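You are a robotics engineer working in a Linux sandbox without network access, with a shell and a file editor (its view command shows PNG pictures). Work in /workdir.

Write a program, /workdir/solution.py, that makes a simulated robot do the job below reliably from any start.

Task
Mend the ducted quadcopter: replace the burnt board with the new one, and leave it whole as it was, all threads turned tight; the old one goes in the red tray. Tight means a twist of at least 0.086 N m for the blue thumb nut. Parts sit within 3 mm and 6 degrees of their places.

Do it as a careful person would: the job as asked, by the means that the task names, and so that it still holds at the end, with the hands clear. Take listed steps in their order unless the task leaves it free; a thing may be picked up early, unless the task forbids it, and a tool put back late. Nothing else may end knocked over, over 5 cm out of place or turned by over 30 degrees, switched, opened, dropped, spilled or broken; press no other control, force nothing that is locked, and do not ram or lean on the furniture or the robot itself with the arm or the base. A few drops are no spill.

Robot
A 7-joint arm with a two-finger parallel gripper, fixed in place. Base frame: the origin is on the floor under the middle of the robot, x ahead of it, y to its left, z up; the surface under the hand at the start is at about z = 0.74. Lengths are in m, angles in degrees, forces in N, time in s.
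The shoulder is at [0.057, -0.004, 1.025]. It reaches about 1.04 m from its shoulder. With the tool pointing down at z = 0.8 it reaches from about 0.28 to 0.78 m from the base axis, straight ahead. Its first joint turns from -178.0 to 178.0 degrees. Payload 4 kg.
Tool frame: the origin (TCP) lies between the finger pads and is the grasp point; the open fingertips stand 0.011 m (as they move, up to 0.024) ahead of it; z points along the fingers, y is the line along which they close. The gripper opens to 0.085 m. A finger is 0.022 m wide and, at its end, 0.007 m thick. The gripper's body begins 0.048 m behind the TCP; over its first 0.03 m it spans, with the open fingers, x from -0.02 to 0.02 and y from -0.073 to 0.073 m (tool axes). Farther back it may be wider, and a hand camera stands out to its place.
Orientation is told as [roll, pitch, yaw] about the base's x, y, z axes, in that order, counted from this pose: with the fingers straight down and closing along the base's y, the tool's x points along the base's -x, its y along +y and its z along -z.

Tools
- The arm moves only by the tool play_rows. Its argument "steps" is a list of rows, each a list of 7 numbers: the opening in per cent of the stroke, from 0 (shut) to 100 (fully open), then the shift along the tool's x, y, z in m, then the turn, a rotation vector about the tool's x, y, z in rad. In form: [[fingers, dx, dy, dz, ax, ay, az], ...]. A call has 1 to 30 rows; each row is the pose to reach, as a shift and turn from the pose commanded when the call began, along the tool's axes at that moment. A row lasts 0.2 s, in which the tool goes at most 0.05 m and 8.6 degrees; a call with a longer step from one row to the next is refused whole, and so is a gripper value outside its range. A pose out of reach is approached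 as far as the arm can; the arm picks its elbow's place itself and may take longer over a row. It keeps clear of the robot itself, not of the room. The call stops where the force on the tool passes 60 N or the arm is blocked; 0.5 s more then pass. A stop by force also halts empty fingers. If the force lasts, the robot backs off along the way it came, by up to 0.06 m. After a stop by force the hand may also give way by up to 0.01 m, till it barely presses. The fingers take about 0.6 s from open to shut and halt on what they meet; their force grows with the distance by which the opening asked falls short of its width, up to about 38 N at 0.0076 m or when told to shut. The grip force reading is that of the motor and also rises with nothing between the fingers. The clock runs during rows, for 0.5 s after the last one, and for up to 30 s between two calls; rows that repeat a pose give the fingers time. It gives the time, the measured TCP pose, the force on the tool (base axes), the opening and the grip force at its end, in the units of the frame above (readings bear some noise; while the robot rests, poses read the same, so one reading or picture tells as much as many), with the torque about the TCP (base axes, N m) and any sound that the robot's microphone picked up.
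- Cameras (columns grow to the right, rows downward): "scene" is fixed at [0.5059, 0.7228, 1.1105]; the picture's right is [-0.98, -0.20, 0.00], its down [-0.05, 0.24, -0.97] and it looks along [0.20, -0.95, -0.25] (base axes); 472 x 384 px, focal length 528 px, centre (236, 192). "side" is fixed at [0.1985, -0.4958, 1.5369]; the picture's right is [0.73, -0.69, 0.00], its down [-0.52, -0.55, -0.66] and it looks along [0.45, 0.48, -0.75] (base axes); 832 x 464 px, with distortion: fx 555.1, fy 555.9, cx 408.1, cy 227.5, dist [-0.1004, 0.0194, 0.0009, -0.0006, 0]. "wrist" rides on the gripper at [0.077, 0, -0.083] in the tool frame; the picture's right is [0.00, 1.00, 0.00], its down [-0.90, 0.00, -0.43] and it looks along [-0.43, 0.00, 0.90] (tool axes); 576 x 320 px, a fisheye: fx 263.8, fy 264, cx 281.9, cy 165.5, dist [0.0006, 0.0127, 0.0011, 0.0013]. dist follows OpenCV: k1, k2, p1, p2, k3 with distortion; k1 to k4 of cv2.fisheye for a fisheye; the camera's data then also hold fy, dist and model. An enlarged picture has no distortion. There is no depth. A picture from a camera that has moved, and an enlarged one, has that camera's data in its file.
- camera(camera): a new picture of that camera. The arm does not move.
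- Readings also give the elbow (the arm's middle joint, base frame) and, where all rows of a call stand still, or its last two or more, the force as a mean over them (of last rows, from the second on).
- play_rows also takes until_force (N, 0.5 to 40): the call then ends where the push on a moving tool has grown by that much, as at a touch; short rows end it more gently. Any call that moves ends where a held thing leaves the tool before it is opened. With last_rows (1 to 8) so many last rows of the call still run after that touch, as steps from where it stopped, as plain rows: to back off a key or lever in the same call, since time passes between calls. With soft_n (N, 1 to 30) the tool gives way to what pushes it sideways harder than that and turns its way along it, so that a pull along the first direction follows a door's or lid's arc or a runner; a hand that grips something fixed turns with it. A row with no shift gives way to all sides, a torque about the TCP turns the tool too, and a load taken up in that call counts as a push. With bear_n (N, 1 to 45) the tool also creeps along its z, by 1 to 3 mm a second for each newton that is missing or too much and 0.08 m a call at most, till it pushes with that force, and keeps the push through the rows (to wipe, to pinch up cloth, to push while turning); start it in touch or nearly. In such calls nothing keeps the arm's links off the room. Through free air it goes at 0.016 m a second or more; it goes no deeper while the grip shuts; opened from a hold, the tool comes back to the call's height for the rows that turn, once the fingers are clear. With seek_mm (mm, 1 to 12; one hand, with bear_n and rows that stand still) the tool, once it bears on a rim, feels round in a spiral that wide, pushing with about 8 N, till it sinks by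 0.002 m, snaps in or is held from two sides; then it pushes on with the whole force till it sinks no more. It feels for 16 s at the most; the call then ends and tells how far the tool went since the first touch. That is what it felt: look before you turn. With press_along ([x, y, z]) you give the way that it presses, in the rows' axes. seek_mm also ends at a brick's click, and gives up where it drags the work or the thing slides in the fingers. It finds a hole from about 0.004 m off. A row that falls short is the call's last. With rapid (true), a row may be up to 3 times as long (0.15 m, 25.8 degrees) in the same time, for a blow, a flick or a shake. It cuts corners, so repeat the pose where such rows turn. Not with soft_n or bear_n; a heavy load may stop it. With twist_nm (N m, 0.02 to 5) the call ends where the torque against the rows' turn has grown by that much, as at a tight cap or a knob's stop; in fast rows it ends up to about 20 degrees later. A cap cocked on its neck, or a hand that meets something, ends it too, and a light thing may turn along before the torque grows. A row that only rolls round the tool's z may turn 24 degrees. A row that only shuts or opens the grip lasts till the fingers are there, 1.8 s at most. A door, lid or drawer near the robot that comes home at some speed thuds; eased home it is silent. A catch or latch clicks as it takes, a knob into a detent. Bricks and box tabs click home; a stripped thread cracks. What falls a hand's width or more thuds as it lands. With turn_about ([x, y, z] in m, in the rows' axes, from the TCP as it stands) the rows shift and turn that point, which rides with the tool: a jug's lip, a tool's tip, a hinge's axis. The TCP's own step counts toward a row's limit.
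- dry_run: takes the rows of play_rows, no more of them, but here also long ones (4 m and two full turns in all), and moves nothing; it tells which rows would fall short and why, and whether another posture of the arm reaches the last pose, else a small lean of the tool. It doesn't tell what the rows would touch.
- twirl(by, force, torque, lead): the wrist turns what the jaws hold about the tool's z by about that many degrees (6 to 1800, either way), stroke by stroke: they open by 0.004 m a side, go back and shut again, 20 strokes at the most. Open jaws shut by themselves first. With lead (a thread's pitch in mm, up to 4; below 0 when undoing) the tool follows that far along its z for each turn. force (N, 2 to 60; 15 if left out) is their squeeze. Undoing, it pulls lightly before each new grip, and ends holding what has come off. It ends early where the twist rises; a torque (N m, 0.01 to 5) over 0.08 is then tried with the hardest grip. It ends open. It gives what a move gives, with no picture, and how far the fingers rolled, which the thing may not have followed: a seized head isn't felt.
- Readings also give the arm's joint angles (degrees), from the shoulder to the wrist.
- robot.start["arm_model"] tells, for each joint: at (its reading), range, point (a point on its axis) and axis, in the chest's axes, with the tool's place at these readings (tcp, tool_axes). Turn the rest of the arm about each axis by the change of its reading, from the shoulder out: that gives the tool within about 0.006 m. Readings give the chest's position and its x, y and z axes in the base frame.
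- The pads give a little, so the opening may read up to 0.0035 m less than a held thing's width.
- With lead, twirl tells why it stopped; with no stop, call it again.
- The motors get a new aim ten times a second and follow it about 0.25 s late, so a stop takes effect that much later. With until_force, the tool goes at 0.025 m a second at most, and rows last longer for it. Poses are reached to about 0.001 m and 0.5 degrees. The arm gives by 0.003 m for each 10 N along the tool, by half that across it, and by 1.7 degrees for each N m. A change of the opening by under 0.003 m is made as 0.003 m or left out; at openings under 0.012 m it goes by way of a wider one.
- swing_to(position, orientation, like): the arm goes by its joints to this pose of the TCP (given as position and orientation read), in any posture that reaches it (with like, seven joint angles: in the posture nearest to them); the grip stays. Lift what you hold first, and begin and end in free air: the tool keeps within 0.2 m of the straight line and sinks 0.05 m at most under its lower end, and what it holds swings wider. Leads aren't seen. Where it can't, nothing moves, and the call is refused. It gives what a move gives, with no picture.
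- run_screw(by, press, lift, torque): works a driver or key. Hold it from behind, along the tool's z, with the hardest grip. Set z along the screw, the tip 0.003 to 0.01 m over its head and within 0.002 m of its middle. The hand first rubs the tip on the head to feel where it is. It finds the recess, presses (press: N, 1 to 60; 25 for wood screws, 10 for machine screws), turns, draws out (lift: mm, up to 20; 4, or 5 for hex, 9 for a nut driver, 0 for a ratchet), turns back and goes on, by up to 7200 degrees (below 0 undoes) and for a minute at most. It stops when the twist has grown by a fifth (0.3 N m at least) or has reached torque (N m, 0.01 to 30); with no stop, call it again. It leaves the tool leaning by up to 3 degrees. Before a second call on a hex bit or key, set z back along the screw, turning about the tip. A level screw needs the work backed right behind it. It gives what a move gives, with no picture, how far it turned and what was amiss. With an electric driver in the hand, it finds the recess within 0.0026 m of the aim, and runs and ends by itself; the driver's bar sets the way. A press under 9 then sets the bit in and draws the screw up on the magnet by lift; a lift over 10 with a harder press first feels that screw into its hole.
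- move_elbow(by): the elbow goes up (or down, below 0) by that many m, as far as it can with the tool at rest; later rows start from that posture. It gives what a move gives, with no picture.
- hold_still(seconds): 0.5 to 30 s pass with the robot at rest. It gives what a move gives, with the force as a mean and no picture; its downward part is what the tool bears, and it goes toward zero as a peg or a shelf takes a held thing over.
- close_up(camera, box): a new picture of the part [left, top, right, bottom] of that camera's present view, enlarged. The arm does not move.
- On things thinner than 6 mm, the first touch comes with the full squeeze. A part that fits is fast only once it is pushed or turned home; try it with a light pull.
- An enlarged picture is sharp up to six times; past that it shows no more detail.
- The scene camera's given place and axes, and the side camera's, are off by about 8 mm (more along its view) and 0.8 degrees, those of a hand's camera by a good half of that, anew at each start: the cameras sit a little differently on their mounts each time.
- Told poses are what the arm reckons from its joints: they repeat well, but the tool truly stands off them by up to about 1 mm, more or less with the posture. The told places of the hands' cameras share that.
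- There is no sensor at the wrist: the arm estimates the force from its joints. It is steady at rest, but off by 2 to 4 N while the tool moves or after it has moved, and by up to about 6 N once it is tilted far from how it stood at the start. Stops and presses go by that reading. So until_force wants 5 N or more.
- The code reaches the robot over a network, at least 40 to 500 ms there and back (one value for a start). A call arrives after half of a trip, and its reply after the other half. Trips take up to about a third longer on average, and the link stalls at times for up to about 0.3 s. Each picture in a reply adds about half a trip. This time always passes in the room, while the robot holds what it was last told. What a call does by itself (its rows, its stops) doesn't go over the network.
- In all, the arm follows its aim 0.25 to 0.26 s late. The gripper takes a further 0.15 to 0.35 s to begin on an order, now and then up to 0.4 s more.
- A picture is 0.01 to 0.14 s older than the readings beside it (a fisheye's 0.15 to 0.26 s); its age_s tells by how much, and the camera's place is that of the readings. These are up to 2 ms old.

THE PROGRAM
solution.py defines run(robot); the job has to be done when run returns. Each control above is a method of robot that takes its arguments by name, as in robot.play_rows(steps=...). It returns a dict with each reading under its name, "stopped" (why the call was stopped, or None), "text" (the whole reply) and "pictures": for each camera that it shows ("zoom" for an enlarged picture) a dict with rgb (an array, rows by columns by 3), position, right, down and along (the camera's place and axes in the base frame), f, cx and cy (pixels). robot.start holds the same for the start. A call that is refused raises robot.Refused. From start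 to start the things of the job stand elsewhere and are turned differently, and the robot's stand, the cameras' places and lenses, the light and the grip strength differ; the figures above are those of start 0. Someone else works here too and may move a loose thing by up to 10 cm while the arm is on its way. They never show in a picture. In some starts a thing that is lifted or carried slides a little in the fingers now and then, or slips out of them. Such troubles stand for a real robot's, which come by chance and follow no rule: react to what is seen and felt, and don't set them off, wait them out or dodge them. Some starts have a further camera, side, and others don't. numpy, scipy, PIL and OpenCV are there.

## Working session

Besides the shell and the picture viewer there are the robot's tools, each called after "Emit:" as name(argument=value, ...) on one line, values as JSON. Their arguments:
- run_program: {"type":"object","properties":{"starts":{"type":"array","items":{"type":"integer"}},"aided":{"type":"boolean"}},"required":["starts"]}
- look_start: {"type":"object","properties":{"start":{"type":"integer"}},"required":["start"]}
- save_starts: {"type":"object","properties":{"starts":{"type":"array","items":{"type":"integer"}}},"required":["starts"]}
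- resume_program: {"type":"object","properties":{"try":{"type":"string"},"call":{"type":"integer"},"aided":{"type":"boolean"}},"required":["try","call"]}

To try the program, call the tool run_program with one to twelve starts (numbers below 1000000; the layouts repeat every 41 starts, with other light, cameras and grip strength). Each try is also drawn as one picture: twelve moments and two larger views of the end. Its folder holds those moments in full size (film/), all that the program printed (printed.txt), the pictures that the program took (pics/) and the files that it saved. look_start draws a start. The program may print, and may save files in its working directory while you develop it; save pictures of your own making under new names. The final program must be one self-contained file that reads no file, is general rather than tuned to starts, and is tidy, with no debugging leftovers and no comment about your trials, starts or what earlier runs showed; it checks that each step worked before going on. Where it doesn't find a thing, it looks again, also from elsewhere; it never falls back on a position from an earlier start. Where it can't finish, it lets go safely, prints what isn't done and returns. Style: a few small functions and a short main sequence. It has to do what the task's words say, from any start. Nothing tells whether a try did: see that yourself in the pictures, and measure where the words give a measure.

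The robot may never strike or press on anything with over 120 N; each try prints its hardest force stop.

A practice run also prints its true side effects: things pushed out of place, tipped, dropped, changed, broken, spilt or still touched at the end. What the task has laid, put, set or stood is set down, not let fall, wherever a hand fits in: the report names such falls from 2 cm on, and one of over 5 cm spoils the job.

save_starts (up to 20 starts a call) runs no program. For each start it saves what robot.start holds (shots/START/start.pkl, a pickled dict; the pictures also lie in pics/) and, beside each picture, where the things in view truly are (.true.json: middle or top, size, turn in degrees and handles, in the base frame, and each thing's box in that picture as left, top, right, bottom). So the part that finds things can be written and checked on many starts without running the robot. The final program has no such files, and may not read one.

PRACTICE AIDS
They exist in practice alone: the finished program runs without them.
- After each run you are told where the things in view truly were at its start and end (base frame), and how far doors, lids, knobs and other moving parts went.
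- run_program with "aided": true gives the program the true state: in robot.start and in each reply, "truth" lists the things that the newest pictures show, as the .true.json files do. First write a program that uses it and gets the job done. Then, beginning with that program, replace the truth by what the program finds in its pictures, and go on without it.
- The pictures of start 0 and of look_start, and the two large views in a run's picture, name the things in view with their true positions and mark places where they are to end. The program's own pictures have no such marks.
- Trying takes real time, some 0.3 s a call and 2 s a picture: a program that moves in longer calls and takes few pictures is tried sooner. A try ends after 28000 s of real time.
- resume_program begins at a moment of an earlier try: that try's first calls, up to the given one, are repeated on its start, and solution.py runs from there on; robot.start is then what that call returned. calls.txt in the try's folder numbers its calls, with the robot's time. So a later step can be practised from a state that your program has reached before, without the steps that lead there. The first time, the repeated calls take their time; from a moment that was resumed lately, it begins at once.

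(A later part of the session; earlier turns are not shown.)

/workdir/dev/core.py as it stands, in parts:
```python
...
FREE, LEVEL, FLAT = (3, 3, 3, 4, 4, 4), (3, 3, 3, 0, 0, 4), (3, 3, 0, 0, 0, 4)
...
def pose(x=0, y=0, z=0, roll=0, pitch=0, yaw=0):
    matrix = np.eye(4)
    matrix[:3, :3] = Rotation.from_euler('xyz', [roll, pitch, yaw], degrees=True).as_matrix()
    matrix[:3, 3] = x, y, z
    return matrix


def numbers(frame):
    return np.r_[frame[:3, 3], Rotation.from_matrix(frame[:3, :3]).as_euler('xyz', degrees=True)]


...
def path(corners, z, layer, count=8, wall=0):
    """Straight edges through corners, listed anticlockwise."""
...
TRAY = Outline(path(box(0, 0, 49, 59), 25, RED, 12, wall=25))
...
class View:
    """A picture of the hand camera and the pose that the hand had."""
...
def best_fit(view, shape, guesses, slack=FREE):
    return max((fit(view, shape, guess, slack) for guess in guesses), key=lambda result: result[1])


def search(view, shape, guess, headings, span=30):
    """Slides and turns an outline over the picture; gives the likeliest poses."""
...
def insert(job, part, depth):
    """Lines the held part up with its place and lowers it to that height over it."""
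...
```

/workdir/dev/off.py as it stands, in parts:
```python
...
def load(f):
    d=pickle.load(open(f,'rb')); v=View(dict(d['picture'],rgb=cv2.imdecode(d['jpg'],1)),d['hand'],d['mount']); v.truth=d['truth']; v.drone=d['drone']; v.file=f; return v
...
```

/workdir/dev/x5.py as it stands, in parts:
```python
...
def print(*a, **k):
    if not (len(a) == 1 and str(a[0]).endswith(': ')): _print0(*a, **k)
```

View /workdir/runs/035_start32/film.png

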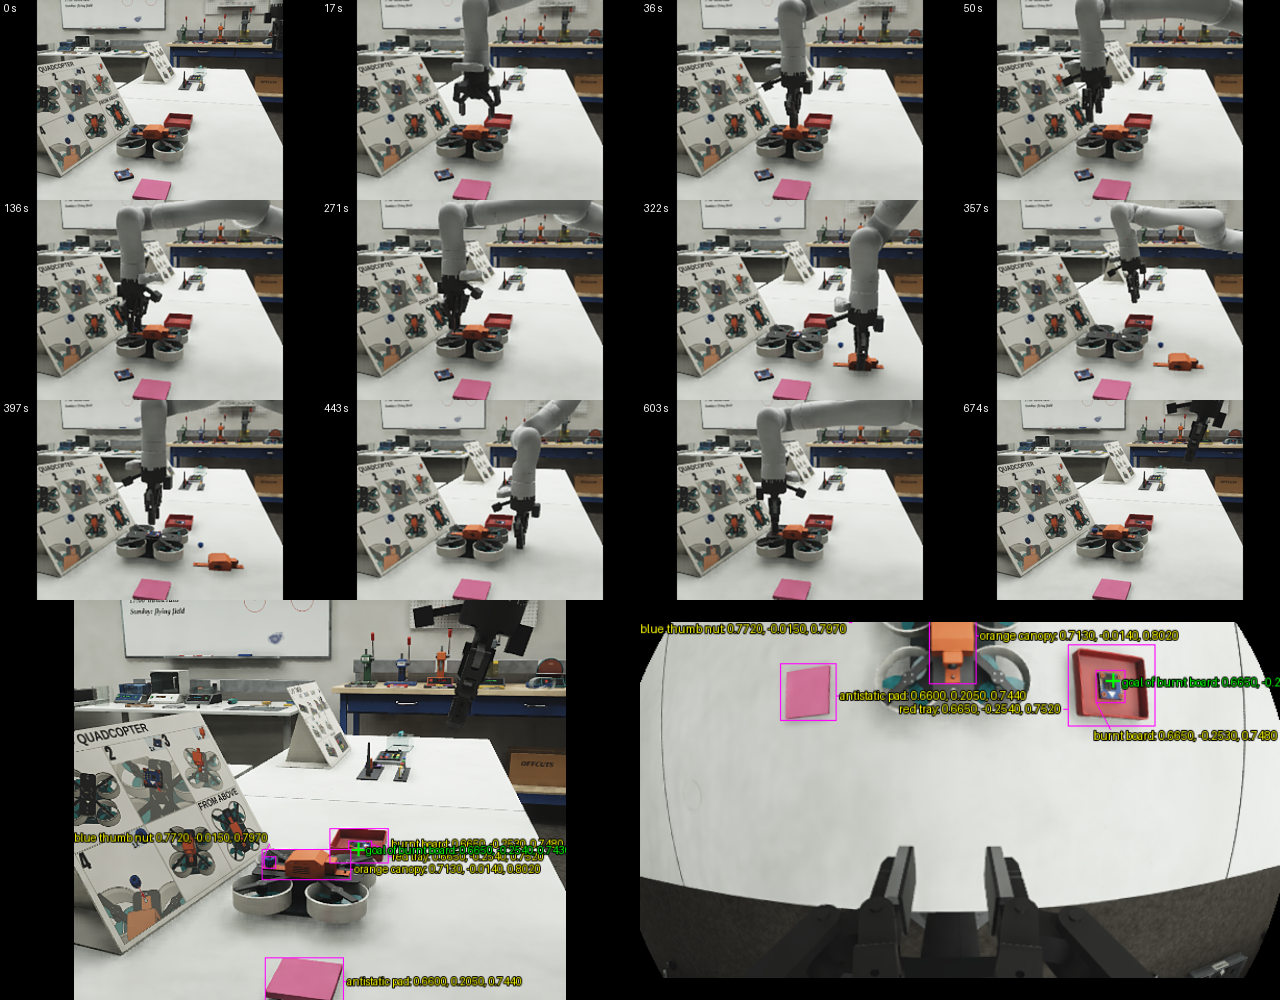

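```bash
cd /workdir; ls runs/035_start32/pics | grep png | tr '\n' ' '; echo; cat dev/mont.py | head -12; python3 - <<'EOF'
import json,glob
for f in sorted(glob.glob('/workdir/runs/035_start32/pics/0[789]*.json')):
    d=json.load(open(f)); print(f.split('/')[-1], [round(1000*x) for x in d['position']], [round(x,2) for x in d['along']])
EOF
```

```text
000_scene.png 000_side.png 000_wrist.png 004_wrist.png 006_wrist.png 007_zoom.png 008_zoom.png 011_zoom.png 014_zoom.png 016_zoom.png 018_zoom.png 028_wrist.png 029_zoom.png 030_wrist.png 031_zoom.png 033_wrist.png 040_zoom.png 051_zoom.png 058_zoom.png 062_zoom.png 065_zoom.png 067_zoom.png 073_zoom.png 078_zoom.png 083_zoom.png 086_zoom.png 088_zoom.png 093_zoom.png 098_zoom.png 100_zoom.png 104_zoom.png 110_zoom.png 112_zoom.png 118_zoom.png 123_zoom.png 124_zoom.png 131_zoom.png 132_zoom.png 135_zoom.png 137_zoom.png 142_zoom.png 148_zoom.png 149_zoom.png 154_zoom.png 155_zoom.png 158_zoom.png 160_zoom.png 166_zoom.png 171_zoom.png 172_zoom.png 177_zoom.png 178_zoom.png 182_zoom.png 196_zoom.png 197_zoom.png 
import sys, numpy as np
from PIL import Image, ImageDraw
def mont(files, out, cols=3, size=576):
    ims=[]
    for f in files:
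        im=Image.open(f).convert('RGB'); s=size/max(im.size); im=im.resize((int(im.size[0]*s),int(im.size[1]*s)),Image.LANCZOS)
        ImageDraw.Draw(im).text((4,4),'/'.join(f.split('/')[-3:]).replace('/pics',''),fill=(0,255,0)); ims.append(im)
    h=max(i.size[1] for i in ims); rows=(len(ims)+cols-1)//cols
    g=Image.new('RGB',(cols*size,rows*h))
    for k,i in enumerate(ims): g.paste(i,((k%cols)*size,(k//cols)*h))
    g.save(out)
if __name__=='__main__':
073_zoom.json [786, -16, 910] [-0.43, 0.01, -0.9]
078_zoom.json [585, 55, 860] [-0.42, -0.04, -0.91]
083_zoom.json [585, 55, 939] [-0.43, -0.04, -0.9]
086_zoom.json [809, -16, 925] [-0.56, 0.0, -0.83]
088_zoom.json [806, -16, 911] [-0.57, 0.01, -0.82]
093_zoom.json [802, -15, 898] [-0.57, 0.0, -0.82]
098_zoom.json [762, -266, 873] [-0.57, 0.0, -0.82]
```

```bash
cd /workdir; P=runs/035_start32/pics; python3 dev/mont.py /tmp/m.png 3 420 $P/031_zoom.png $P/098_zoom.png $P/100_zoom.png $P/104_zoom.png $P/093_zoom.png $P/110_zoom.png; python3 - <<'EOF'
import json,sys,numpy as np
from PIL import Image
sys.path.insert(0,'/workdir/dev'); from core import *
def view(n):
    d=json.load(open(f'/workdir/runs/035_start32/pics/{n}.json')); d['rgb']=np.array(Image.open(f'/workdir/runs/035_start32/pics/{n}.png').convert('RGB'))
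    c=pose(*1000*np.array(d['position'])); c[:3,:3]=Rotation.from_matrix(np.c_[d['right'],d['down'],d['along']]).as_matrix()
    return View(d,c,np.eye(4))
for n in ('000_wrist','030_wrist','031_zoom','033_wrist','098_zoom'):
    v=view(n)
    try:
        g=search(v,TRAY,pose(668,-260,740),range(-10,10,2)); f,q=best_fit(v,TRAY,g,FLAT); print(n,numbers(f).round(1),round(q,2))
    except Exception as e: print(n,e)
EOF
```

```text
000_wrist [ 663.8 -269.3  740.     0.     0.     4.7] 0.58
030_wrist [ 6.608e+02 -2.601e+02  7.400e+02  0.000e+00  0.000e+00 -4.000e-01] 0.5
031_zoom [ 6.619e+02 -2.542e+02  7.400e+02  0.000e+00  0.000e+00 -1.000e-01] 0.5
033_wrist [ 6.648e+02 -2.601e+02  7.400e+02  0.000e+00  0.000e+00 -4.000e-01] 0.5
098_zoom [ 6.630e+02 -2.602e+02  7.400e+02  0.000e+00  0.000e+00 -1.000e-01] 0.46
```

View /tmp/m.png

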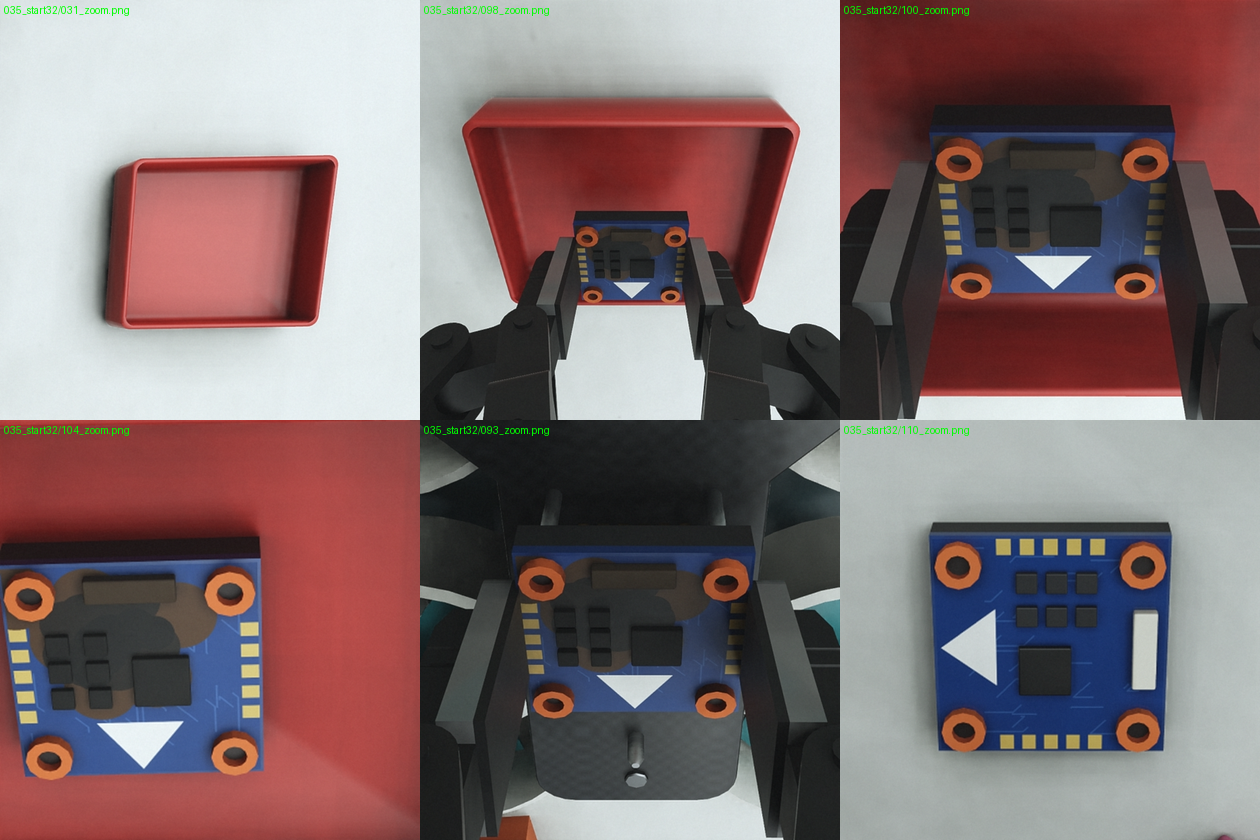

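```bash
cd /workdir && cmp solution.py dev/core.py && cmp dev/core.py dev/core_v5.py && wc -l solution.py && ls && ls dev
```

```text
1127 solution.py
dev
pics
runs
shots
solution.py
start0
ba.py
ba2.py
base.py
build.py
cal0.pkl
cal1.pkl
cal2.pkl
chk.py
core.py
core_v1.py
core_v2.py
core_v3.py
core_v4.py
core_v5.py
digest.py
e1.py
e2.py
e3.py
e4.py
e5.py
e6.py
e7.py
e8.py
ed.py
geo.py
hooks.py
mont.py
nutR.pkl
off.py
show.py
t_board.py
t_grasp.py
t_nut.py
t_nut2.py
x1.py
x2.py
x3.py
x4.py
x5.py
x6.py
```

```bash
cd /workdir && sed -n 1,420p solution.py
```

```text
"""Mends the ducted quadcopter: nut off, canopy off, boards swapped, canopy on, nut tight.

Lengths are in mm and angles in degrees; a pose is a 4 x 4 matrix.
The hand's frame lies at the TCP, with z up the arm and x toward the camera.
The drone's frame lies in the middle of its top plate, with x toward the tail.
A part's frame lies in the middle of its underside and, once fitted, runs as the drone's.
"""
from contextlib import suppress
from dataclasses import dataclass, field, replace
from itertools import product

import cv2
import numpy as np
from numpy.lib.stride_tricks import sliding_window_view
from numpy.linalg import inv, norm
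from scipy.ndimage import map_coordinates, maximum_position
from scipy.optimize import least_squares
from scipy.spatial.transform import Rotation

TABLE = 740            # rough height of the table
STAND = 46.8           # the drone's plate over the table
CRUISE = 68            # the TCP over the plate while it travels
PITCH = 0.8            # of the nut's thread
TIGHT = 0.15           # N m
TOUCH = 7              # N
TRIES = 8
CELL = 3               # of the map of the table
MAP = np.arange(-900, 900, CELL)
LIGHT, DARK, WARM, COLD, RED, BLUE = range(6)
TWO_WAYS, FOUR_WAYS, ANY_WAY = (0, 180), (0, 90, -90, 180), (0, 45, -45, 90, -90)
FREE, LEVEL, FLAT = (3, 3, 3, 4, 4, 4), (3, 3, 3, 0, 0, 4), (3, 3, 0, 0, 0, 4)


class Trouble(Exception):
    """A step did not work out."""


# ---------------------------------------------------------------- poses

def pose(x=0, y=0, z=0, roll=0, pitch=0, yaw=0):
    matrix = np.eye(4)
    matrix[:3, :3] = Rotation.from_euler('xyz', [roll, pitch, yaw], degrees=True).as_matrix()
    matrix[:3, 3] = x, y, z
    return matrix


def numbers(frame):
    return np.r_[frame[:3, 3], Rotation.from_matrix(frame[:3, :3]).as_euler('xyz', degrees=True)]


def unit(vectors):
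    return vectors / norm(vectors, axis=-1, keepdims=True)


def placed(frame, points):
    return points @ frame[:3, :3].T + frame[:3, 3]


def raised(frame, by):
    return pose(z=by) @ frame


def heading(frame):
    return np.degrees(np.arctan2(frame[1, 0], frame[0, 0]))


def bearing(frame):
    return np.degrees(np.arctan2(frame[1, 3], frame[0, 3]))


def tilt(frame):
    return np.degrees(np.arccos(np.clip(frame[2, 2], -1, 1)))


def level(frame):
    return pose(*frame[:3, 3], yaw=heading(frame))


def twist(hand):
    """How far the wrist is rolled from 'camera outward'; the joint ends near 180."""
    return heading(pose(yaw=-bearing(hand)) @ hand)


def gap(one, other):
    """Distance and angle between two poses."""
    change = inv(one) @ other
    return norm(change[:3, 3]), np.degrees(Rotation.from_matrix(change[:3, :3]).magnitude())


def between(start, roll, goal, share):
    """A pose on the way, which runs round the robot and unwinds the last joint from its roll."""
    ends = [np.r_[bearing(end), numbers(pose(yaw=-bearing(end)) @ end)] for end in (start, goal)]
    ends[0][-1] += 360 * round((roll - ends[0][-1]) / 360)
    around, *rest = ends[0] + share * (ends[1] - ends[0])
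    return pose(yaw=around) @ pose(*rest)


# ---------------------------------------------------------------- what things look like

class Outline:
    """The edges of a thing, in groups that all have to show. A group has a row for each
    point: x, y, z, the outward normal, the colour layer that is higher on the inside, and
    the height of a wall of that colour below it."""

    def __init__(self, *groups):
        rows = np.array(sum(groups, []))
        self.points, self.normals = rows[:, :3], rows[:, 3:5]
        self.layers, self.walls = rows[:, 5].astype(int), rows[:, 6]
        self.groups = np.repeat(range(len(groups)), [len(group) for group in groups])

    def silhouette(self, frame, eye):
        """Points, normals and tangents; a wall that faces the eye shows its foot."""
        points, up = placed(frame, self.points), frame[:3, 2]
        normals = self.normals @ frame[:3, :2].T
        facing = ((eye - points) * normals).sum(1) > 0
        return points - np.outer(facing * self.walls, up), normals, np.cross(up, normals)

    def score(self, found):
        """The share of points found, in the group that has the least."""
        return min(np.bincount(self.groups, found) / np.bincount(self.groups))


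class FallenNut(Outline):
    """The nut's bare silhouette when it has tipped over by that angle."""
    SECTORS = 48

    def __init__(self, fall):
        heights = np.linspace(0, 14, 57)
        radii = np.interp(heights, [4.6, 4.8, 5.5, 13.3, 14], [5, 8.2, 8.7, 8.7, 8.1])
        super().__init__(*(ring(0, 0, z - 9.4, r, BLUE, 90) for z, r in zip(heights, radii)))
        self.points = placed(pose(pitch=fall), self.points)
        self.points[:, 2] -= self.points[:, 2].min()
        self.layers, self.groups = np.full(self.SECTORS, BLUE), np.zeros(self.SECTORS, int)

    def silhouette(self, frame, eye):
        points = placed(frame, self.points)
        ray = unit(eye - points.mean(0))
        side = unit(np.cross(ray, frame[:3, 0]))
        flat = (points - points.mean(0)) @ (side + 1j * np.cross(ray, side))
        sectors = np.rint(np.angle(flat) * self.SECTORS / (2 * np.pi)) % self.SECTORS
        edge = points[np.ravel(maximum_position(abs(flat), sectors, range(self.SECTORS)))]
        normals = unit(np.cross(np.roll(edge, -1, 0) - np.roll(edge, 1, 0), ray))
        return edge, normals, np.cross(ray, normals)


def ring(x, y, z, radius, layer, count=16, wall=0):
    """The rim of a disc or, with a radius below 0, of a hole."""
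    angles = (np.arange(count) + 0.5) * 2 * np.pi / count
    return [[x + radius * np.cos(a), y + radius * np.sin(a), z,
             np.cos(a), np.sin(a), layer, wall] for a in angles]


def path(corners, z, layer, count=8, wall=0):
    """Straight edges through corners, listed anticlockwise."""
    rows = []
    for start, end in zip(np.array(corners[:-1]), np.array(corners[1:])):
        dx, dy = (end - start) / norm(end - start)
        rows += [[*point, z, dy, -dx, layer, wall]
                 for point in np.linspace(start, end, count + 2)[1:-1]]
    return rows


def mirrored(rows):
    return rows + (np.array(rows) * [1, -1, 1, 1, -1, 1, 1]).tolist()


def box(x, y, half_x, half_y):
    return [(x + a * half_x, y + b * half_y)
            for a, b in ((1, 1), (-1, 1), (-1, -1), (1, -1), (1, 1))]


CORNERS = np.array(list(product((-1, 1), repeat=2)))
DUCTS = 56 * CORNERS
FRAME = Outline(sum((ring(*duct + 4.5 * corner, 0.5, 1.3, LIGHT, 8)
                     for duct in DUCTS for corner in CORNERS), [])
                + ring(-74, 0, 1.2, 2.65, LIGHT) + ring(76, 0, 1.2, 2.65, LIGHT))
BORE = ring(0, 0, 14, -3.3, COLD, 24)
NUT = Outline(BORE, BORE + ring(0, 0, 14, 8.05, COLD, 40),
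              ring(0, 0, 13.3, 8.65, BLUE, 24, wall=7.9))
SHELL = (mirrored(path([(71.1, 0), (71.1, 9.1)], 3, RED, 4, wall=3)
                  + path([(71, 9.1), (31, 9.1)], 3, RED, 12, wall=3)
                  + path([(28.9, 11), (28.9, 25)], 22.4, RED, 6, wall=22.4)
                  + path([(18, 25.6), (0, 25.6)], 26.5, RED, 4, wall=26.5)
                  + path([(2, 25.6), (-16, 25.6)], 27.6, RED, 4, wall=27.6)
                  + path([(-28.9, 25), (-28.9, 14)], 22.4, RED, 6, wall=22.4)
                  + path([(-32, 12.1), (-44, 12.1)], 20.4, RED, 6, wall=17)
                  + path([(-52, 9.1), (-65.2, 9.1), (-65.2, 0)], 3, RED, 4, wall=3)))
CANOPY = Outline(SHELL + ring(62, 0, 3, -2.9, RED, 12, wall=3)
                 + ring(-58, 0, 3, -2.4, RED, 8, wall=3))
WHOLE = Outline(SHELL, ring(62, 0, 17, 8, COLD, 24))
GROMMETS = sum((ring(*15.25 * corner, 9, radius, WARM, 12)
                for corner in CORNERS for radius in (3.85, -1.9)), [])
ARROW = path([(-18.95, 0), (-9.3, -7.28), (-9.3, 7.28), (-18.95, 0)], 7, LIGHT)
BOARD = Outline(GROMMETS + path(box(0, 0, 20, 20), 7, COLD), ARROW)
BOARD_ON_EDGE = Outline(path(box(0, 0, 3.5, 20), 40, DARK, wall=40),
                        path([(1.9, 20), (1.9, -20)], 40, COLD))
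BOARD_ON_FACE = Outline(sum((ring(*15.25 * corner, 9, 1.9, DARK, 6) for corner in CORNERS),
                            path(box(0, 0, 20, 20), 9, DARK, wall=7)))
TRAY = Outline(path(box(0, 0, 49, 59), 25, RED, 12, wall=25))


@dataclass(eq=False)
class Rest:
    """One way for a part to lie."""
    outline: Outline
    headings: range = range(1)   # that look different
    turns: tuple = ()            # headings of the hand that can hold it
    tips: float = 1.5            # the fingertips over the table, when it is gripped
    slack: tuple = FREE          # how freely a picture may move and turn it
    enough: float = 0.5          # the score by which it is known


@dataclass(eq=False)
class Part:
    name: str
    rests: list                    # upright first, upside down last
    hue: float
    area: float                    # of that hue, seen from above
    radius: float
    width: float = 0               # between the jaws
    leeway: float = 8              # how far off its middle it may be held for fitting
    place: np.ndarray = field(default_factory=pose)
    pins: float = 12.3             # what it has to clear on its way into place
    gates: tuple = ((-130, 0),)    # where it may pass the drone's edge
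    glide: tuple = ((0,), (17,))   # distances from the drone's middle, and carrying heights there
    tip: float = 90                # how far it is turned at a time when it has fallen over
    burnt: bool = None             # tells the two boards apart
    pose: np.ndarray = None        # where it was last seen
    held: np.ndarray = None        # its pose in the hand
    fallen: int = 0                # which of its rests it has
    lost: bool = False             # it has slipped and has not been seen since

    @property
    def rest(self):
        return self.rests[self.fallen]

    @property
    def outline(self):
        return self.rest.outline


def make_board(name, burnt):
    rests = [Rest(BOARD, range(0, 360, 5), FOUR_WAYS, tips=1),
             Rest(BOARD_ON_EDGE, range(0, 360, 5), TWO_WAYS, tips=16, slack=LEVEL, enough=0.7),
             Rest(BOARD_ON_FACE, range(-45, 45, 5), FOUR_WAYS, tips=1, enough=0.7)]
    return Part(name, rests, hue=226, area=1200, radius=29, width=40, burnt=burnt,
                gates=((-140, 0), (0, 140), (0, -140)), glide=((165, 195), (17, -9)))


def make_nut():
    rests = [Rest(NUT, range(1), ANY_WAY, slack=LEVEL, enough=0.62),
             Rest(FallenNut(54), range(0, 360, 10), TWO_WAYS, slack=FLAT, enough=0.8),
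             Rest(FallenNut(90), range(0, 360, 10), FOUR_WAYS, slack=FLAT, enough=0.8),
             Rest(FallenNut(180), range(1), ANY_WAY, slack=FLAT, enough=0.8)]
    return Part('nut', rests, hue=215, area=350, radius=10, width=17.5, place=pose(62, 0, 3),
                pins=9, glide=((35, 105), (37, 5)), tip=72)


def make_canopy():
    rests = [Rest(CANOPY, range(0, 360, 3), TWO_WAYS, tips=4)]
    return Part('canopy', rests, hue=22, area=4000, radius=72, width=50.6, leeway=10,
                gates=((-180, 0),))


def make_tray():
    return Part('tray', [Rest(TRAY, range(-90, 90, 3), slack=FLAT)], hue=358, area=13000, radius=78)


# ---------------------------------------------------------------- pictures

def project(lens, points):
    """Pixels of points that are given in the camera's frame."""
    x, y, z = np.moveaxis(points, -1, 0)
    scale = 1 / np.maximum(z, 1)
    if lens.get('model') == 'fisheye':
        off_axis = np.hypot(x, y) + 1e-9
        angle = np.arctan2(off_axis, z)
        scale = angle * np.polyval([*lens['dist'][::-1], 1], angle ** 2) / off_axis
    return np.stack([lens['cx'] + lens['f'] * scale * x,
                     lens['cy'] + lens.get('fy', lens['f']) * scale * y], -1)


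class View:
    """A picture of the hand camera and the pose that the hand had."""

    def __init__(self, picture, hand, mount):
        self.lens, self.hand, self.camera = picture, hand, hand @ mount
        self.rgb = picture['rgb'].astype(np.float32) / 255
        soft = cv2.GaussianBlur(self.rgb, (0, 0), 1)
        warm = soft[..., 0] - soft[..., 2]
        red = warm / (soft.sum(2) + 0.3)
        self.layers = np.dstack([soft.min(2), -soft.mean(2), warm, -warm, red, -red])

    def pixels(self, points):
        return project(self.lens, placed(inv(self.camera), points))

    def from_above(self, image, xs, ys, z):
        """The image laid out on a level grid, indexed by x and y."""
        grid = np.stack(np.broadcast_arrays(xs[:, None], ys, z), -1)
        return cv2.remap(image, self.pixels(grid).astype(np.float32), None, cv2.INTER_LINEAR)

    def edges(self, shape, frame, reach):
        """Seeks each edge point across its edge. Gives which are found and a function
        that tells by how many mm the outline misses them when it has another pose."""
        eye = self.camera[:3, 3]
        points, normals, tangents = shape.silhouette(frame, eye)
        at = self.pixels(points)
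        along = self.pixels(points + 0.1 * tangents) - at
        across = along[:, ::-1] * [1, -1] / norm(along, axis=1, keepdims=True)
        across *= np.sign(((self.pixels(points + 0.1 * normals) - at) * across).sum(1))[:, None]
        pixel = np.median(0.1 / norm(along, axis=1))
        span = max(2, round(reach / pixel))
        u, v = (at + np.arange(-span - 1, span + 2)[:, None, None] * across).T
        layer = np.broadcast_to(shape.layers[:, None], u.shape)
        profile = map_coordinates(self.layers, [v, u, layer], order=1, cval=np.nan)
        drop = np.nan_to_num(profile[:, :-2] - profile[:, 2:])
        best = drop[:, 1:-1].argmax(1) + 1
        before, peak, after = (drop[np.arange(len(at)), best + k] for k in (-1, 0, 1))
        found = peak > np.maximum(0.025, np.maximum(before, after))
        offset = best - span + 0.5 * (before - after) / np.minimum(before - 2 * peak + after, -1e-6)
        seen, local = at + offset[:, None] * across, placed(inv(frame), points)
        return found, lambda other: (
            pixel * ((self.pixels(placed(other, local)) - seen) * across).sum(1)[found])


def softened(errors, scale):
    """Shrinks the errors that are large, so that stray edges count for little."""
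    return scale * np.sign(errors) * np.sqrt(np.log1p((errors / scale) ** 2))


def fit(view, shape, guess, slack):
    """Moves an outline onto the picture's edges; gives its pose and its score."""
    change = np.zeros(6)
    for reach in (3, 2, 1.2, 0.6, 0.6):
        found, misses = view.edges(shape, guess @ pose(*change * slack), reach)
        change = least_squares(
            lambda c: np.r_[softened(misses(guess @ pose(*c * slack)), reach / 4), 0.2 * c],
            change, max_nfev=12).x
    return guess @ pose(*change * slack), shape.score(found)


def best_fit(view, shape, guesses, slack=FREE):
    return max((fit(view, shape, guess, slack) for guess in guesses), key=lambda result: result[1])


def search(view, shape, guess, headings, span=30):
    """Slides and turns an outline over the picture; gives the likeliest poses."""
    eye, height = view.camera[:3, 3], guess[2, 3] + shape.points[:, 2].mean()
    half = int(span + 1.5 * norm(shape.points[:, :2], axis=1).max())
    steps = np.arange(-half, half + 0.5, 0.5)
    flat = view.from_above(view.layers, guess[0, 3] + steps, guess[1, 3] + steps, height)
    slope = np.stack(np.gradient(cv2.GaussianBlur(flat, (0, 0), 1.6)[::2, ::2], axis=(0, 1)))
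    slope /= norm(slope, axis=0) + 0.03
    windows = sliding_window_view(slope.transpose(3, 0, 1, 2).copy(), (2 * span + 1,) * 2, (2, 3))
    weights = -1 / np.sqrt(np.bincount(shape.groups))[shape.groups, None]
    matches = []
    for yaw in headings:
        turned = guess @ pose(yaw=yaw)
        points, normals, _ = shape.silhouette(turned, eye)
        points = eye + (points - eye) * (height - eye[2]) / (points[:, 2:] - eye[2])
        cells = np.rint(points[:, :2] - guess[:2, 3]).astype(int) + half - span
        i, j = cells.clip(0, 2 * (half - span)).T
        match = np.tensordot((normals[:, :2] * weights).astype(np.float32),
                             windows[shape.layers, :, i, j], 2)
        x, y = np.unravel_index(match.argmax(), match.shape)
        matches.append((match.max(), pose(x - span, y - span) @ turned))
    peaks = [match for k, match in enumerate(matches)
             if match[0] >= max(matches[k - 1][0], matches[(k + 1) % len(matches)][0])]
    return [frame for _, frame in sorted(peaks, key=lambda match: -match[0])[:4]]


def colours(view, z):
    """Hue, saturation and value on the map of the table, for things at height z."""
    darkest = view.rgb.min(2)
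    white = np.median(view.rgb[darkest >= np.percentile(darkest, 70)], axis=0)
    flat = view.from_above(view.rgb / white, MAP, MAP, z)
    return cv2.split(cv2.cvtColor(flat, cv2.COLOR_RGB2HSV))


def tinted(view, hue, z):
    """Where things of that hue lie on the map."""
    hues, saturation, value = colours(view, z)
    spread, least = (20, 0.14) if 180 < hue < 300 else (14, 0.25)
    mask = (abs((hues - hue + 180) % 360 - 180) < spread) & (saturation > least) & (value > 0.25)
    return cv2.morphologyEx(mask.astype(np.uint8), cv2.MORPH_CLOSE, np.ones((5, 5)))


def blobs(view, part, z, dark=False):
    """Places within reach that have the part's colour and about its size, likeliest first."""
    top = z + part.rests[0].outline.points[:, 2].mean()
    mask = np.uint8(colours(view, top)[2] < 0.45) if dark else tinted(view, part.hue, top)
    _, _, stats, middles = cv2.connectedComponentsWithStats(mask)
    misfits = abs(np.log(stats[:, cv2.CC_STAT_AREA] * CELL ** 2 / part.area))
    places = MAP[0] + CELL * middles[:, ::-1]
    sideways = abs(view.pixels(np.insert(places, 2, z, axis=1))[:, 0] - view.lens['cx'])
    return [pose(*places[i], z, yaw=bearing(pose(*places[i]))) for i in misfits.argsort()
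            if misfits[i] < 2 and 280 < norm(places[i]) < 880 and sideways[i] < 220][:6]


# ---------------------------------------------------------------- the arm

def fingertips(opening):
    """How far the fingertips stand below the TCP."""
    return np.interp(opening, [0, 17, 40.5, 51, 64, 85], [24, 24.3, 22.5, 20.9, 18, 11.1])


def hand_points(opening):
    """Corners of the fingers, knuckles, body and camera in the hand's frame."""
    inner = opening / 2
    corners = [(11, inner, 0), (11, inner + 7, 0), (11, inner + 13, 7), (14, inner + 31, 42),
               (19, 67, 95)]
    points = [(a * x, b * y, z) for x, y, z in corners for a in (-1, 0, 1) for b in (-1, 1)]
    points += [(x, y, 100) for x in (-53, 97) for y in (-22, 22)]
    return np.array(points) - [0, 0, fingertips(opening)]


def spare_reach(hand):
    return 735 - norm(placed(hand, np.array([0, 0, 309.5])) - [60, 0, 1025])
```

```bash
cd /workdir && sed -n 420,800p solution.py
```

```text
class Arm:
    def __init__(self, robot):
        self.robot, self.opening, self.holding = robot, 85, False
        self.read(robot.start)
        self.lens = lens = robot.start['pictures']['wrist']
        camera = pose(*1000 * np.array(lens['position']))
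        axes = np.c_[lens['right'], lens['down'], lens['along']]
        camera[:3, :3] = Rotation.from_matrix(axes).as_matrix()
        self.mount = inv(self.hand) @ camera

    def read(self, reply):
        self.hand = pose(*1000 * np.array(reply['position']), *reply['orientation']) @ pose(yaw=180)
        self.width, self.stopped = 1000 * reply['grip_width'], reply['stopped'] or ''
        self.joints = reply['joint angles']

    def ask(self, name, **arguments):
        try:
            return getattr(self.robot, name)(**arguments)
        except self.robot.Refused as refusal:
            raise Trouble(refusal) from refusal

    def call(self, name, **arguments):
        self.read(self.ask(name, **arguments))

    def swing(self, goal):
        """Brings the arm to a pose with its elbow up and its wrist unwound, where it can."""
        *position, roll, pitch, yaw = numbers(goal @ pose(yaw=180))
        with suppress(Trouble):
            self.call('swing_to', position=[float(p / 1000) for p in position],
                      orientation=[float(roll), float(pitch), float(yaw)],
                      like=[float(bearing(goal)), 25, 0, 80, 0, 75, 0])

    def move(self, goal, step=30, bend=np.array, **guard):
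        """Goes to a pose, on a way that bend may alter; with a guard, tells of a touch."""
        while True:
            roll = self.joints[-1]
            way = [between(self.hand, roll, goal, share) for share in np.linspace(0, 1, 9)]
            length, angle = 8 * np.max([gap(*pair) for pair in zip(way, way[1:])], axis=0)
            count = int(max(length / step, angle / 7.5)) + 1
            rows = []
            for k in range(min(count, 22)):
                change = inv(self.hand) @ bend(between(self.hand, roll, goal, (k + 1) / count))
                turn = Rotation.from_matrix(change[:3, :3]).as_rotvec()
                row = np.r_[change[:3, 3] / 1000, turn] * [1, -1, -1, 1, -1, -1]
                rows.append([self.opening / 0.85, *row.tolist()])
            expected = self.hand @ change
            self.call('play_rows', steps=rows, **guard)
            if self.holding and (self.width < 5 or 'left the tool' in self.stopped):
                self.holding = False
                raise Trouble('the part slipped out of the fingers')
            if self.stopped and not guard:
                raise Trouble(self.stopped)
            if not self.stopped and gap(self.hand, expected)[0] > 8:
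                raise Trouble('the arm fell short of its goal')
            if self.stopped or count == len(rows):
                return bool(self.stopped)

    def feel(self, goal, step=2, force=TOUCH):
        return self.move(goal, step, until_force=force)

    def grip(self, opening):
        self.opening, self.holding = opening, False
        self.call('play_rows', steps=[[opening / 0.85, 0, 0, 0, 0, 0, 0]] * 4)

    def picture(self):
        return View(self.ask('camera', camera='wrist')['pictures']['wrist'], self.hand, self.mount)

    def close_up(self, points):
        """An enlarged picture of as much of these points as is in view."""
        pixels = project(self.lens, placed(inv(self.hand @ self.mount), points))
        size = self.lens['rgb'].shape[1::-1]
        middle = np.clip((pixels.max(0) + pixels.min(0)) / 2, 0, size)
        half = np.maximum(np.ptp(pixels, axis=0) / 2 + 4, 40)
        corners = np.clip([middle - half, middle + half], 0, size).astype(int)
        reply = self.ask('close_up', camera='wrist', box=corners.ravel().tolist())
        return View(reply['pictures']['zoom'], self.hand, self.mount)


# ---------------------------------------------------------------- finding things

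class Job:
    """The arm, the parts and what is known of where they are."""

    def __init__(self, robot):
        self.arm = Arm(robot)
        self.drone = None
        self.bare = np.zeros((len(MAP), len(MAP)), bool)
        self.old, self.new = make_board('burnt board', True), make_board('new board', False)
        self.nut, self.canopy, self.tray = make_nut(), make_canopy(), make_tray()
        self.parts = self.nut, self.canopy, self.old, self.new

    @property
    def table(self):
        return TABLE if self.drone is None else self.drone[2, 3] - STAND

    def others(self, part):
        """The things that may stand in that part's way."""
        return [item for item in (self.tray, self.nut, self.canopy, self.new) if item is not part]

    def aloft(self, hand):
        """That pose of the hand, drawn back along the fingers to the travelling height."""
        return hand @ pose(z=max(0, self.table + STAND + CRUISE - hand[2, 3]) / hand[2, 2])

    def travel(self, goal):
        for stop in (self.aloft(self.arm.hand), self.aloft(goal), goal):
            if max(gap(self.arm.hand, stop)) > 2:
                self.arm.move(stop)


def look(arm, points, frame, margin):
    """A close-up of these points of a thing, with a margin all round."""
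    return arm.close_up(np.vstack([placed(frame, points) + [*margin * c, 0] for c in CORNERS]))


def is_burnt(view, frame):
    """Whether the plug of a board with that pose is much darker than its white arrow."""
    u, v = view.pixels(placed(frame, np.array([[15.8, 0, 9], [-12.5, 0, 7]]))).T
    plug, arrow = map_coordinates(view.layers[..., LIGHT], [v, u], order=1)
    return plug < 0.5 * arrow


def recognise(view, part, guesses, allowance=0):
    """Notes how a part lies if it shows at one of the guesses, which are given by rest.
    An upright outline has inner edges too, so its score counts for more."""
    leans = [pose(), pose(roll=12), pose(roll=-12), pose(pitch=12), pose(pitch=-12)]
    sightings = []
    for fallen, frames in guesses.items():
        rest = part.rests[fallen]
        frame, quality = best_fit(view, rest.outline, frames, rest.slack)
        for _ in range(2):
            if rest.outline in (BOARD, CANOPY) and 0.2 < quality < 0.6:
                frame, quality = best_fit(view, rest.outline, [frame @ lean for lean in leans])
        if quality >= rest.enough - allowance:
            sightings.append((quality + 0.4 * (not fallen), fallen, frame))
    if not sightings:
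        return False
    _, fallen, frame = max(sightings)
    if not fallen and part.burnt not in (None, is_burnt(view, frame)):
        return False
    part.fallen, part.lost = fallen, False
    if tilt(frame) < 2.5:
        frame, _ = fit(view, part.outline, level(frame), np.minimum(part.rest.slack, LEVEL))
    part.pose = frame
    return True


def spot(arm, part, guess):
    """Looks for the part round a rough place, however it lies."""
    view = look(arm, np.array([[0, 0, 0], [0, 0, part.width]]), guess, part.radius + 25)
    guesses = [search(view, rest.outline, guess, rest.headings) for rest in part.rests]
    return recognise(view, part, dict(enumerate(guesses)))


def see(arm, part):
    """Looks whether the part is still about where it was, and takes its pose anew."""
    view = look(arm, part.outline.points, part.pose, 8)
    return recognise(view, part, dict.fromkeys((0, part.fallen), [part.pose]), 0.1)


def lookout(around, radius):
    return pose(yaw=around) @ pose(radius, 0, TABLE + 300, pitch=-15)


def unwind(job):
    """Goes high up and straightens the arm out, if its shoulder has wound itself up."""
    arm, goal = job.arm, lookout(bearing(job.arm.hand), 460)
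    if max(abs(arm.joints[0] - bearing(arm.hand)), abs(arm.joints[2])) < 50:
        return
    for stop in (job.aloft(arm.hand), raised(job.aloft(arm.hand), 60), goal):
        with suppress(Trouble):
            arm.move(stop)
    if arm.hand[2, 3] > job.table + 160:
        arm.swing(goal)


def survey(job):
    """A wide picture; what it shows of bare table goes into the map."""
    view = job.arm.picture()
    _, saturation, value = colours(view, job.table)
    job.bare |= (saturation < 0.12) & (value > 0.65)
    return view


def whereabouts(job, part, view):
    """Where the part may lie: on the table, or at some height on the drone."""
    yield from blobs(view, part, job.table)
    for height in (STAND, STAND - 25, STAND + 25) if part.width else ():
        for guess in blobs(view, part, job.table + height):
            if norm((guess - job.drone)[:2, 3]) < 125:
                yield guess
    if part.lost:
        yield pose(*part.pose[:2, 3], job.table)
    if part.burnt is not None:
        yield from blobs(view, part, job.table, dark=True)


def locate(job, part):
    """Seeks a part from where the hand is, and then from several places high up."""
    for stop in [None, *product((0, 20, -20), (600, 480)), (0, 380), (45, 480), (-45, 480)]:
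        if stop:
            job.travel(lookout(bearing(job.drone) + stop[0], stop[1]))
        if any(spot(job.arm, part, guess) for guess in whereabouts(job, part, survey(job))):
            return
    raise Trouble(f'the {part.name} is nowhere to be seen')


def seek_frame(arm, guess):
    """The frame's pose from the heads of its screws, or None if they do not show."""
    view = look(arm, FRAME.points, guess, 15)
    for height in (0, -6, 6):
        guesses = search(view, FRAME, raised(guess, height), range(-4, 5), 15)
        frame, quality = best_fit(view, FRAME, guesses)
        if quality > 0.65:
            return frame
    return None


def find_drone(job):
    arm, first = job.arm, bearing(job.arm.hand)
    whole = replace(job.canopy, rests=[Rest(WHOLE, range(0, 360, 3))], width=0)
    arm.swing(lookout(first, 500))
    for around in first + np.array([0, 30, -30, 60, -60, 100, -100]):
        arm.move(lookout(np.clip(around, -170, 170), 500))
        for guess in blobs(survey(job), whole, TABLE + STAND):
            if spot(arm, whole, guess) and (frame := seek_frame(arm, whole.pose)) is not None:
                job.drone = level(frame)
                return
    raise Trouble('the quadcopter is nowhere to be seen')


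def see_drone(job):
    """Takes the drone's pose anew from where the hand is; the arm errs with its posture."""
    view = look(job.arm, FRAME.points, job.drone, 8)
    frame, quality = fit(view, FRAME, job.drone, (2, 2, 1, 0, 0, 1))
    if quality < 0.25:
        raise Trouble('the frame does not show')
    job.drone = level(frame)


def calibrate(job):
    """Finds how the camera sits on the hand, from views all round and a touch on the canopy."""
    arm, sightings = job.arm, []
    for x, y, yaw in ((0, -15, 80), (0, 15, -80), (-60, 0, 0), (-10, 0, 0)):
        job.travel(job.drone @ pose(x, y, CRUISE + 10, yaw=yaw))
        if (frame := seek_frame(arm, job.drone)) is not None:
            sightings.append((arm.hand, inv(arm.hand @ arm.mount) @ frame))
    if len(sightings) < 3:
        raise Trouble('the frame does not show')

    def unpack(c):
        return arm.mount @ pose(*c[:6]), job.drone @ pose(*c[6:9], yaw=c[9])

    def misses(c):
        mount, drone = unpack(c)
        errors = [numbers(inv(drone) @ hand @ mount @ seen) for hand, seen in sightings]
        return np.r_[np.ravel(errors * np.repeat([1, 3], 3)), c[:6] * np.repeat([0.05, 1], 3)]

    arm.mount, job.drone = unpack(least_squares(misses, np.zeros(10), loss='soft_l1').x)
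    arm.grip(12)
    roof = job.drone @ pose(z=30 + fingertips(12))
    job.travel(raised(roof, 30))
    if not arm.feel(raised(roof, -30), 1.5):
        raise Trouble('the fingers did not meet the canopy')
    error = arm.hand[2, 3] - roof[2, 3]
    arm.mount, job.drone = raised(arm.mount, error), raised(job.drone, error)
    arm.move(job.aloft(arm.hand))
    arm.grip(85)
    for part in (job.nut, job.canopy, job.old):
        part.pose = job.drone @ part.place


def get_bearings(job):
    find_drone(job)
    calibrate(job)
    job.travel(lookout(bearing(job.drone), 600))
    locate(job, job.new)
    locate(job, job.tray)
    job.travel(lookout(bearing(job.drone), 450))
    survey(job)


# ---------------------------------------------------------------- picking up and setting down

def outside_frame(x, y):
    """How far points lie outside the ducts and the plate's ends, seen from above."""
    discs = [(*duct, 47) for duct in DUCTS] + [(-59, 0, 26), (59, 0, 26)]
    return np.min([np.hypot(x - a, y - b) - radius for a, b, radius in discs], axis=0)


def clearance(job, part, points):
    """How near points come to the frame, the leaflet behind its tail, or other parts."""
    x, y, z = placed(inv(job.drone), points).T
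    leaflet = max(100, (inv(job.drone) @ part.pose)[0, 3] + 32) + 0.55 * (z + STAND)
    gaps = [leaflet - x, np.maximum(outside_frame(x, y), z)]
    for other in job.others(part):
        local, size = placed(inv(other.pose), points), abs(other.outline.points).max(0)
        gaps.append((abs(local) - size).max(1))
    return np.min(gaps)


def fittable(job, part, held):
    """Whether a part that is held like this can go straight into its place."""
    hand = job.drone @ part.place @ inv(held)
    tips = placed(inv(held), np.array([0, 0, -fingertips(part.width)]))
    return (not part.fallen and abs(tips[:2]).max() < part.leeway and tilt(held) < 11
            and abs(twist(hand)) < 135 and (tilt(held) < 2 or spare_reach(job.aloft(hand)) > 8))


def grasps(part):
    """Ways to hold a part: the hand's heading on it, offset along it and lean."""
    offsets = (0, 7, -7, 14, -14) if part.outline.points[:, 0].max() > 15 else (0,)
    return product(part.rest.turns, offsets, (0, 9, -9, 18, -18, 30, -30, 45, -45))


def choose_grasp(job, part, ways, shunned):
    """The hand's pose in the part's frame: clear of other things, within reach, plain,
    and unlike the shunned ones."""
    points, options = hand_points(part.width + 8), []
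    for turn, offset, lean in ways:
        tips = pose(offset, 0, part.rest.tips + 11 * abs(np.sin(np.radians(lean))), pitch=lean)
        grasp = pose(yaw=turn) @ tips @ pose(z=fingertips(part.width))
        grasp[2, 3] += max(0, job.table + 1.5 - placed(part.pose @ grasp, points)[:, 2].min())
        hand = part.pose @ grasp
        way = np.vstack([placed(hand @ pose(z=back), points) for back in (0, 15, 30, 45)])
        room = clearance(job, part, way)
        reach = min(spare_reach(job.aloft(hand)), spare_reach(raised(hand, 50)))
        alike = sum(min(gap(grasp, other @ pose(yaw=yaw))[1] for yaw in TWO_WAYS) < 20
                    for other in shunned)
        cost = (3 * max(0, 6 - room) + 3 * max(0, -room) + 3 * max(0, 8 - reach)
                + 3 * max(0, abs(twist(hand)) - 150) + 0.3 * abs(offset) + 0.01 * abs(turn)
                + 0.3 * abs(lean) + 0.5 * max(0, abs(lean) - 18) + grasp[2, 3]
                + 4 * (not fittable(job, part, inv(grasp))) + 10 * alike)
        options.append((cost, grasp))
    return min(options, key=lambda option: option[0])[1]


def check_grip(job, part):
    """Takes the part's pose in the hand anew, as it may have slid; tells whether it shows."""
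    if part.fallen:
        return False
    arm = job.arm
    expected = arm.hand @ part.held
    view = look(arm, part.outline.points, expected, 10)
    frame, quality = fit(view, part.outline, expected, (1, 1, 1, 0.2, 0.2, 1))
    if quality < 0.45 or gap(frame, expected)[0] > 1.5:
        guesses = [expected, *search(view, part.outline, expected, [0], 15)]
        frame, quality = best_fit(view, part.outline, guesses)
    if quality > 0.4:
        part.held = inv(arm.hand) @ frame
    return quality > 0.4


def pinch_crosswise(job, part, grasp):
    """Centres a round part under the hand, where there is room to turn."""
    arm, points = job.arm, hand_points(part.width + 8)
    way = [part.pose @ grasp @ pose(yaw=yaw) for yaw in
           np.linspace(0, -np.copysign(90, twist(arm.hand)), 5)]
    if tilt(way[0]) > 4 or min(clearance(job, part, placed(hand, points)) for hand in way) < 3:
        return
    arm.feel(way[-1])
    arm.grip(0)
    aside = (inv(arm.hand) @ part.pose)[1, 3]
    part.pose[:3, 3] -= aside * arm.hand[:3, 1]
    arm.grip(part.width + 8)
    arm.feel(part.pose @ grasp)


def lift(job, part):
    """Raises the gripped part off its pins, or out from under the frame and up past it."""
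    arm = job.arm
    x, y, z = placed(inv(job.drone) @ arm.hand @ part.held, part.outline.points).T
    if z.max() < -10 and outside_frame(x, y).min() < 4:
        shifts = sorted(product(range(-48, 49, 3), repeat=2), key=norm)
        shift = max(shifts, key=lambda s: min(4, outside_frame(x + s[0], y + s[1]).min()))
        arm.feel(job.drone @ pose(*shift, 2) @ inv(job.drone) @ arm.hand)
    arm.move(raised(arm.hand, max(16, 10 - z.min())), 4)


def approach(job, part, grasp, hidden):
    """Brings the open fingers round the part and takes its pose anew on the way.
```

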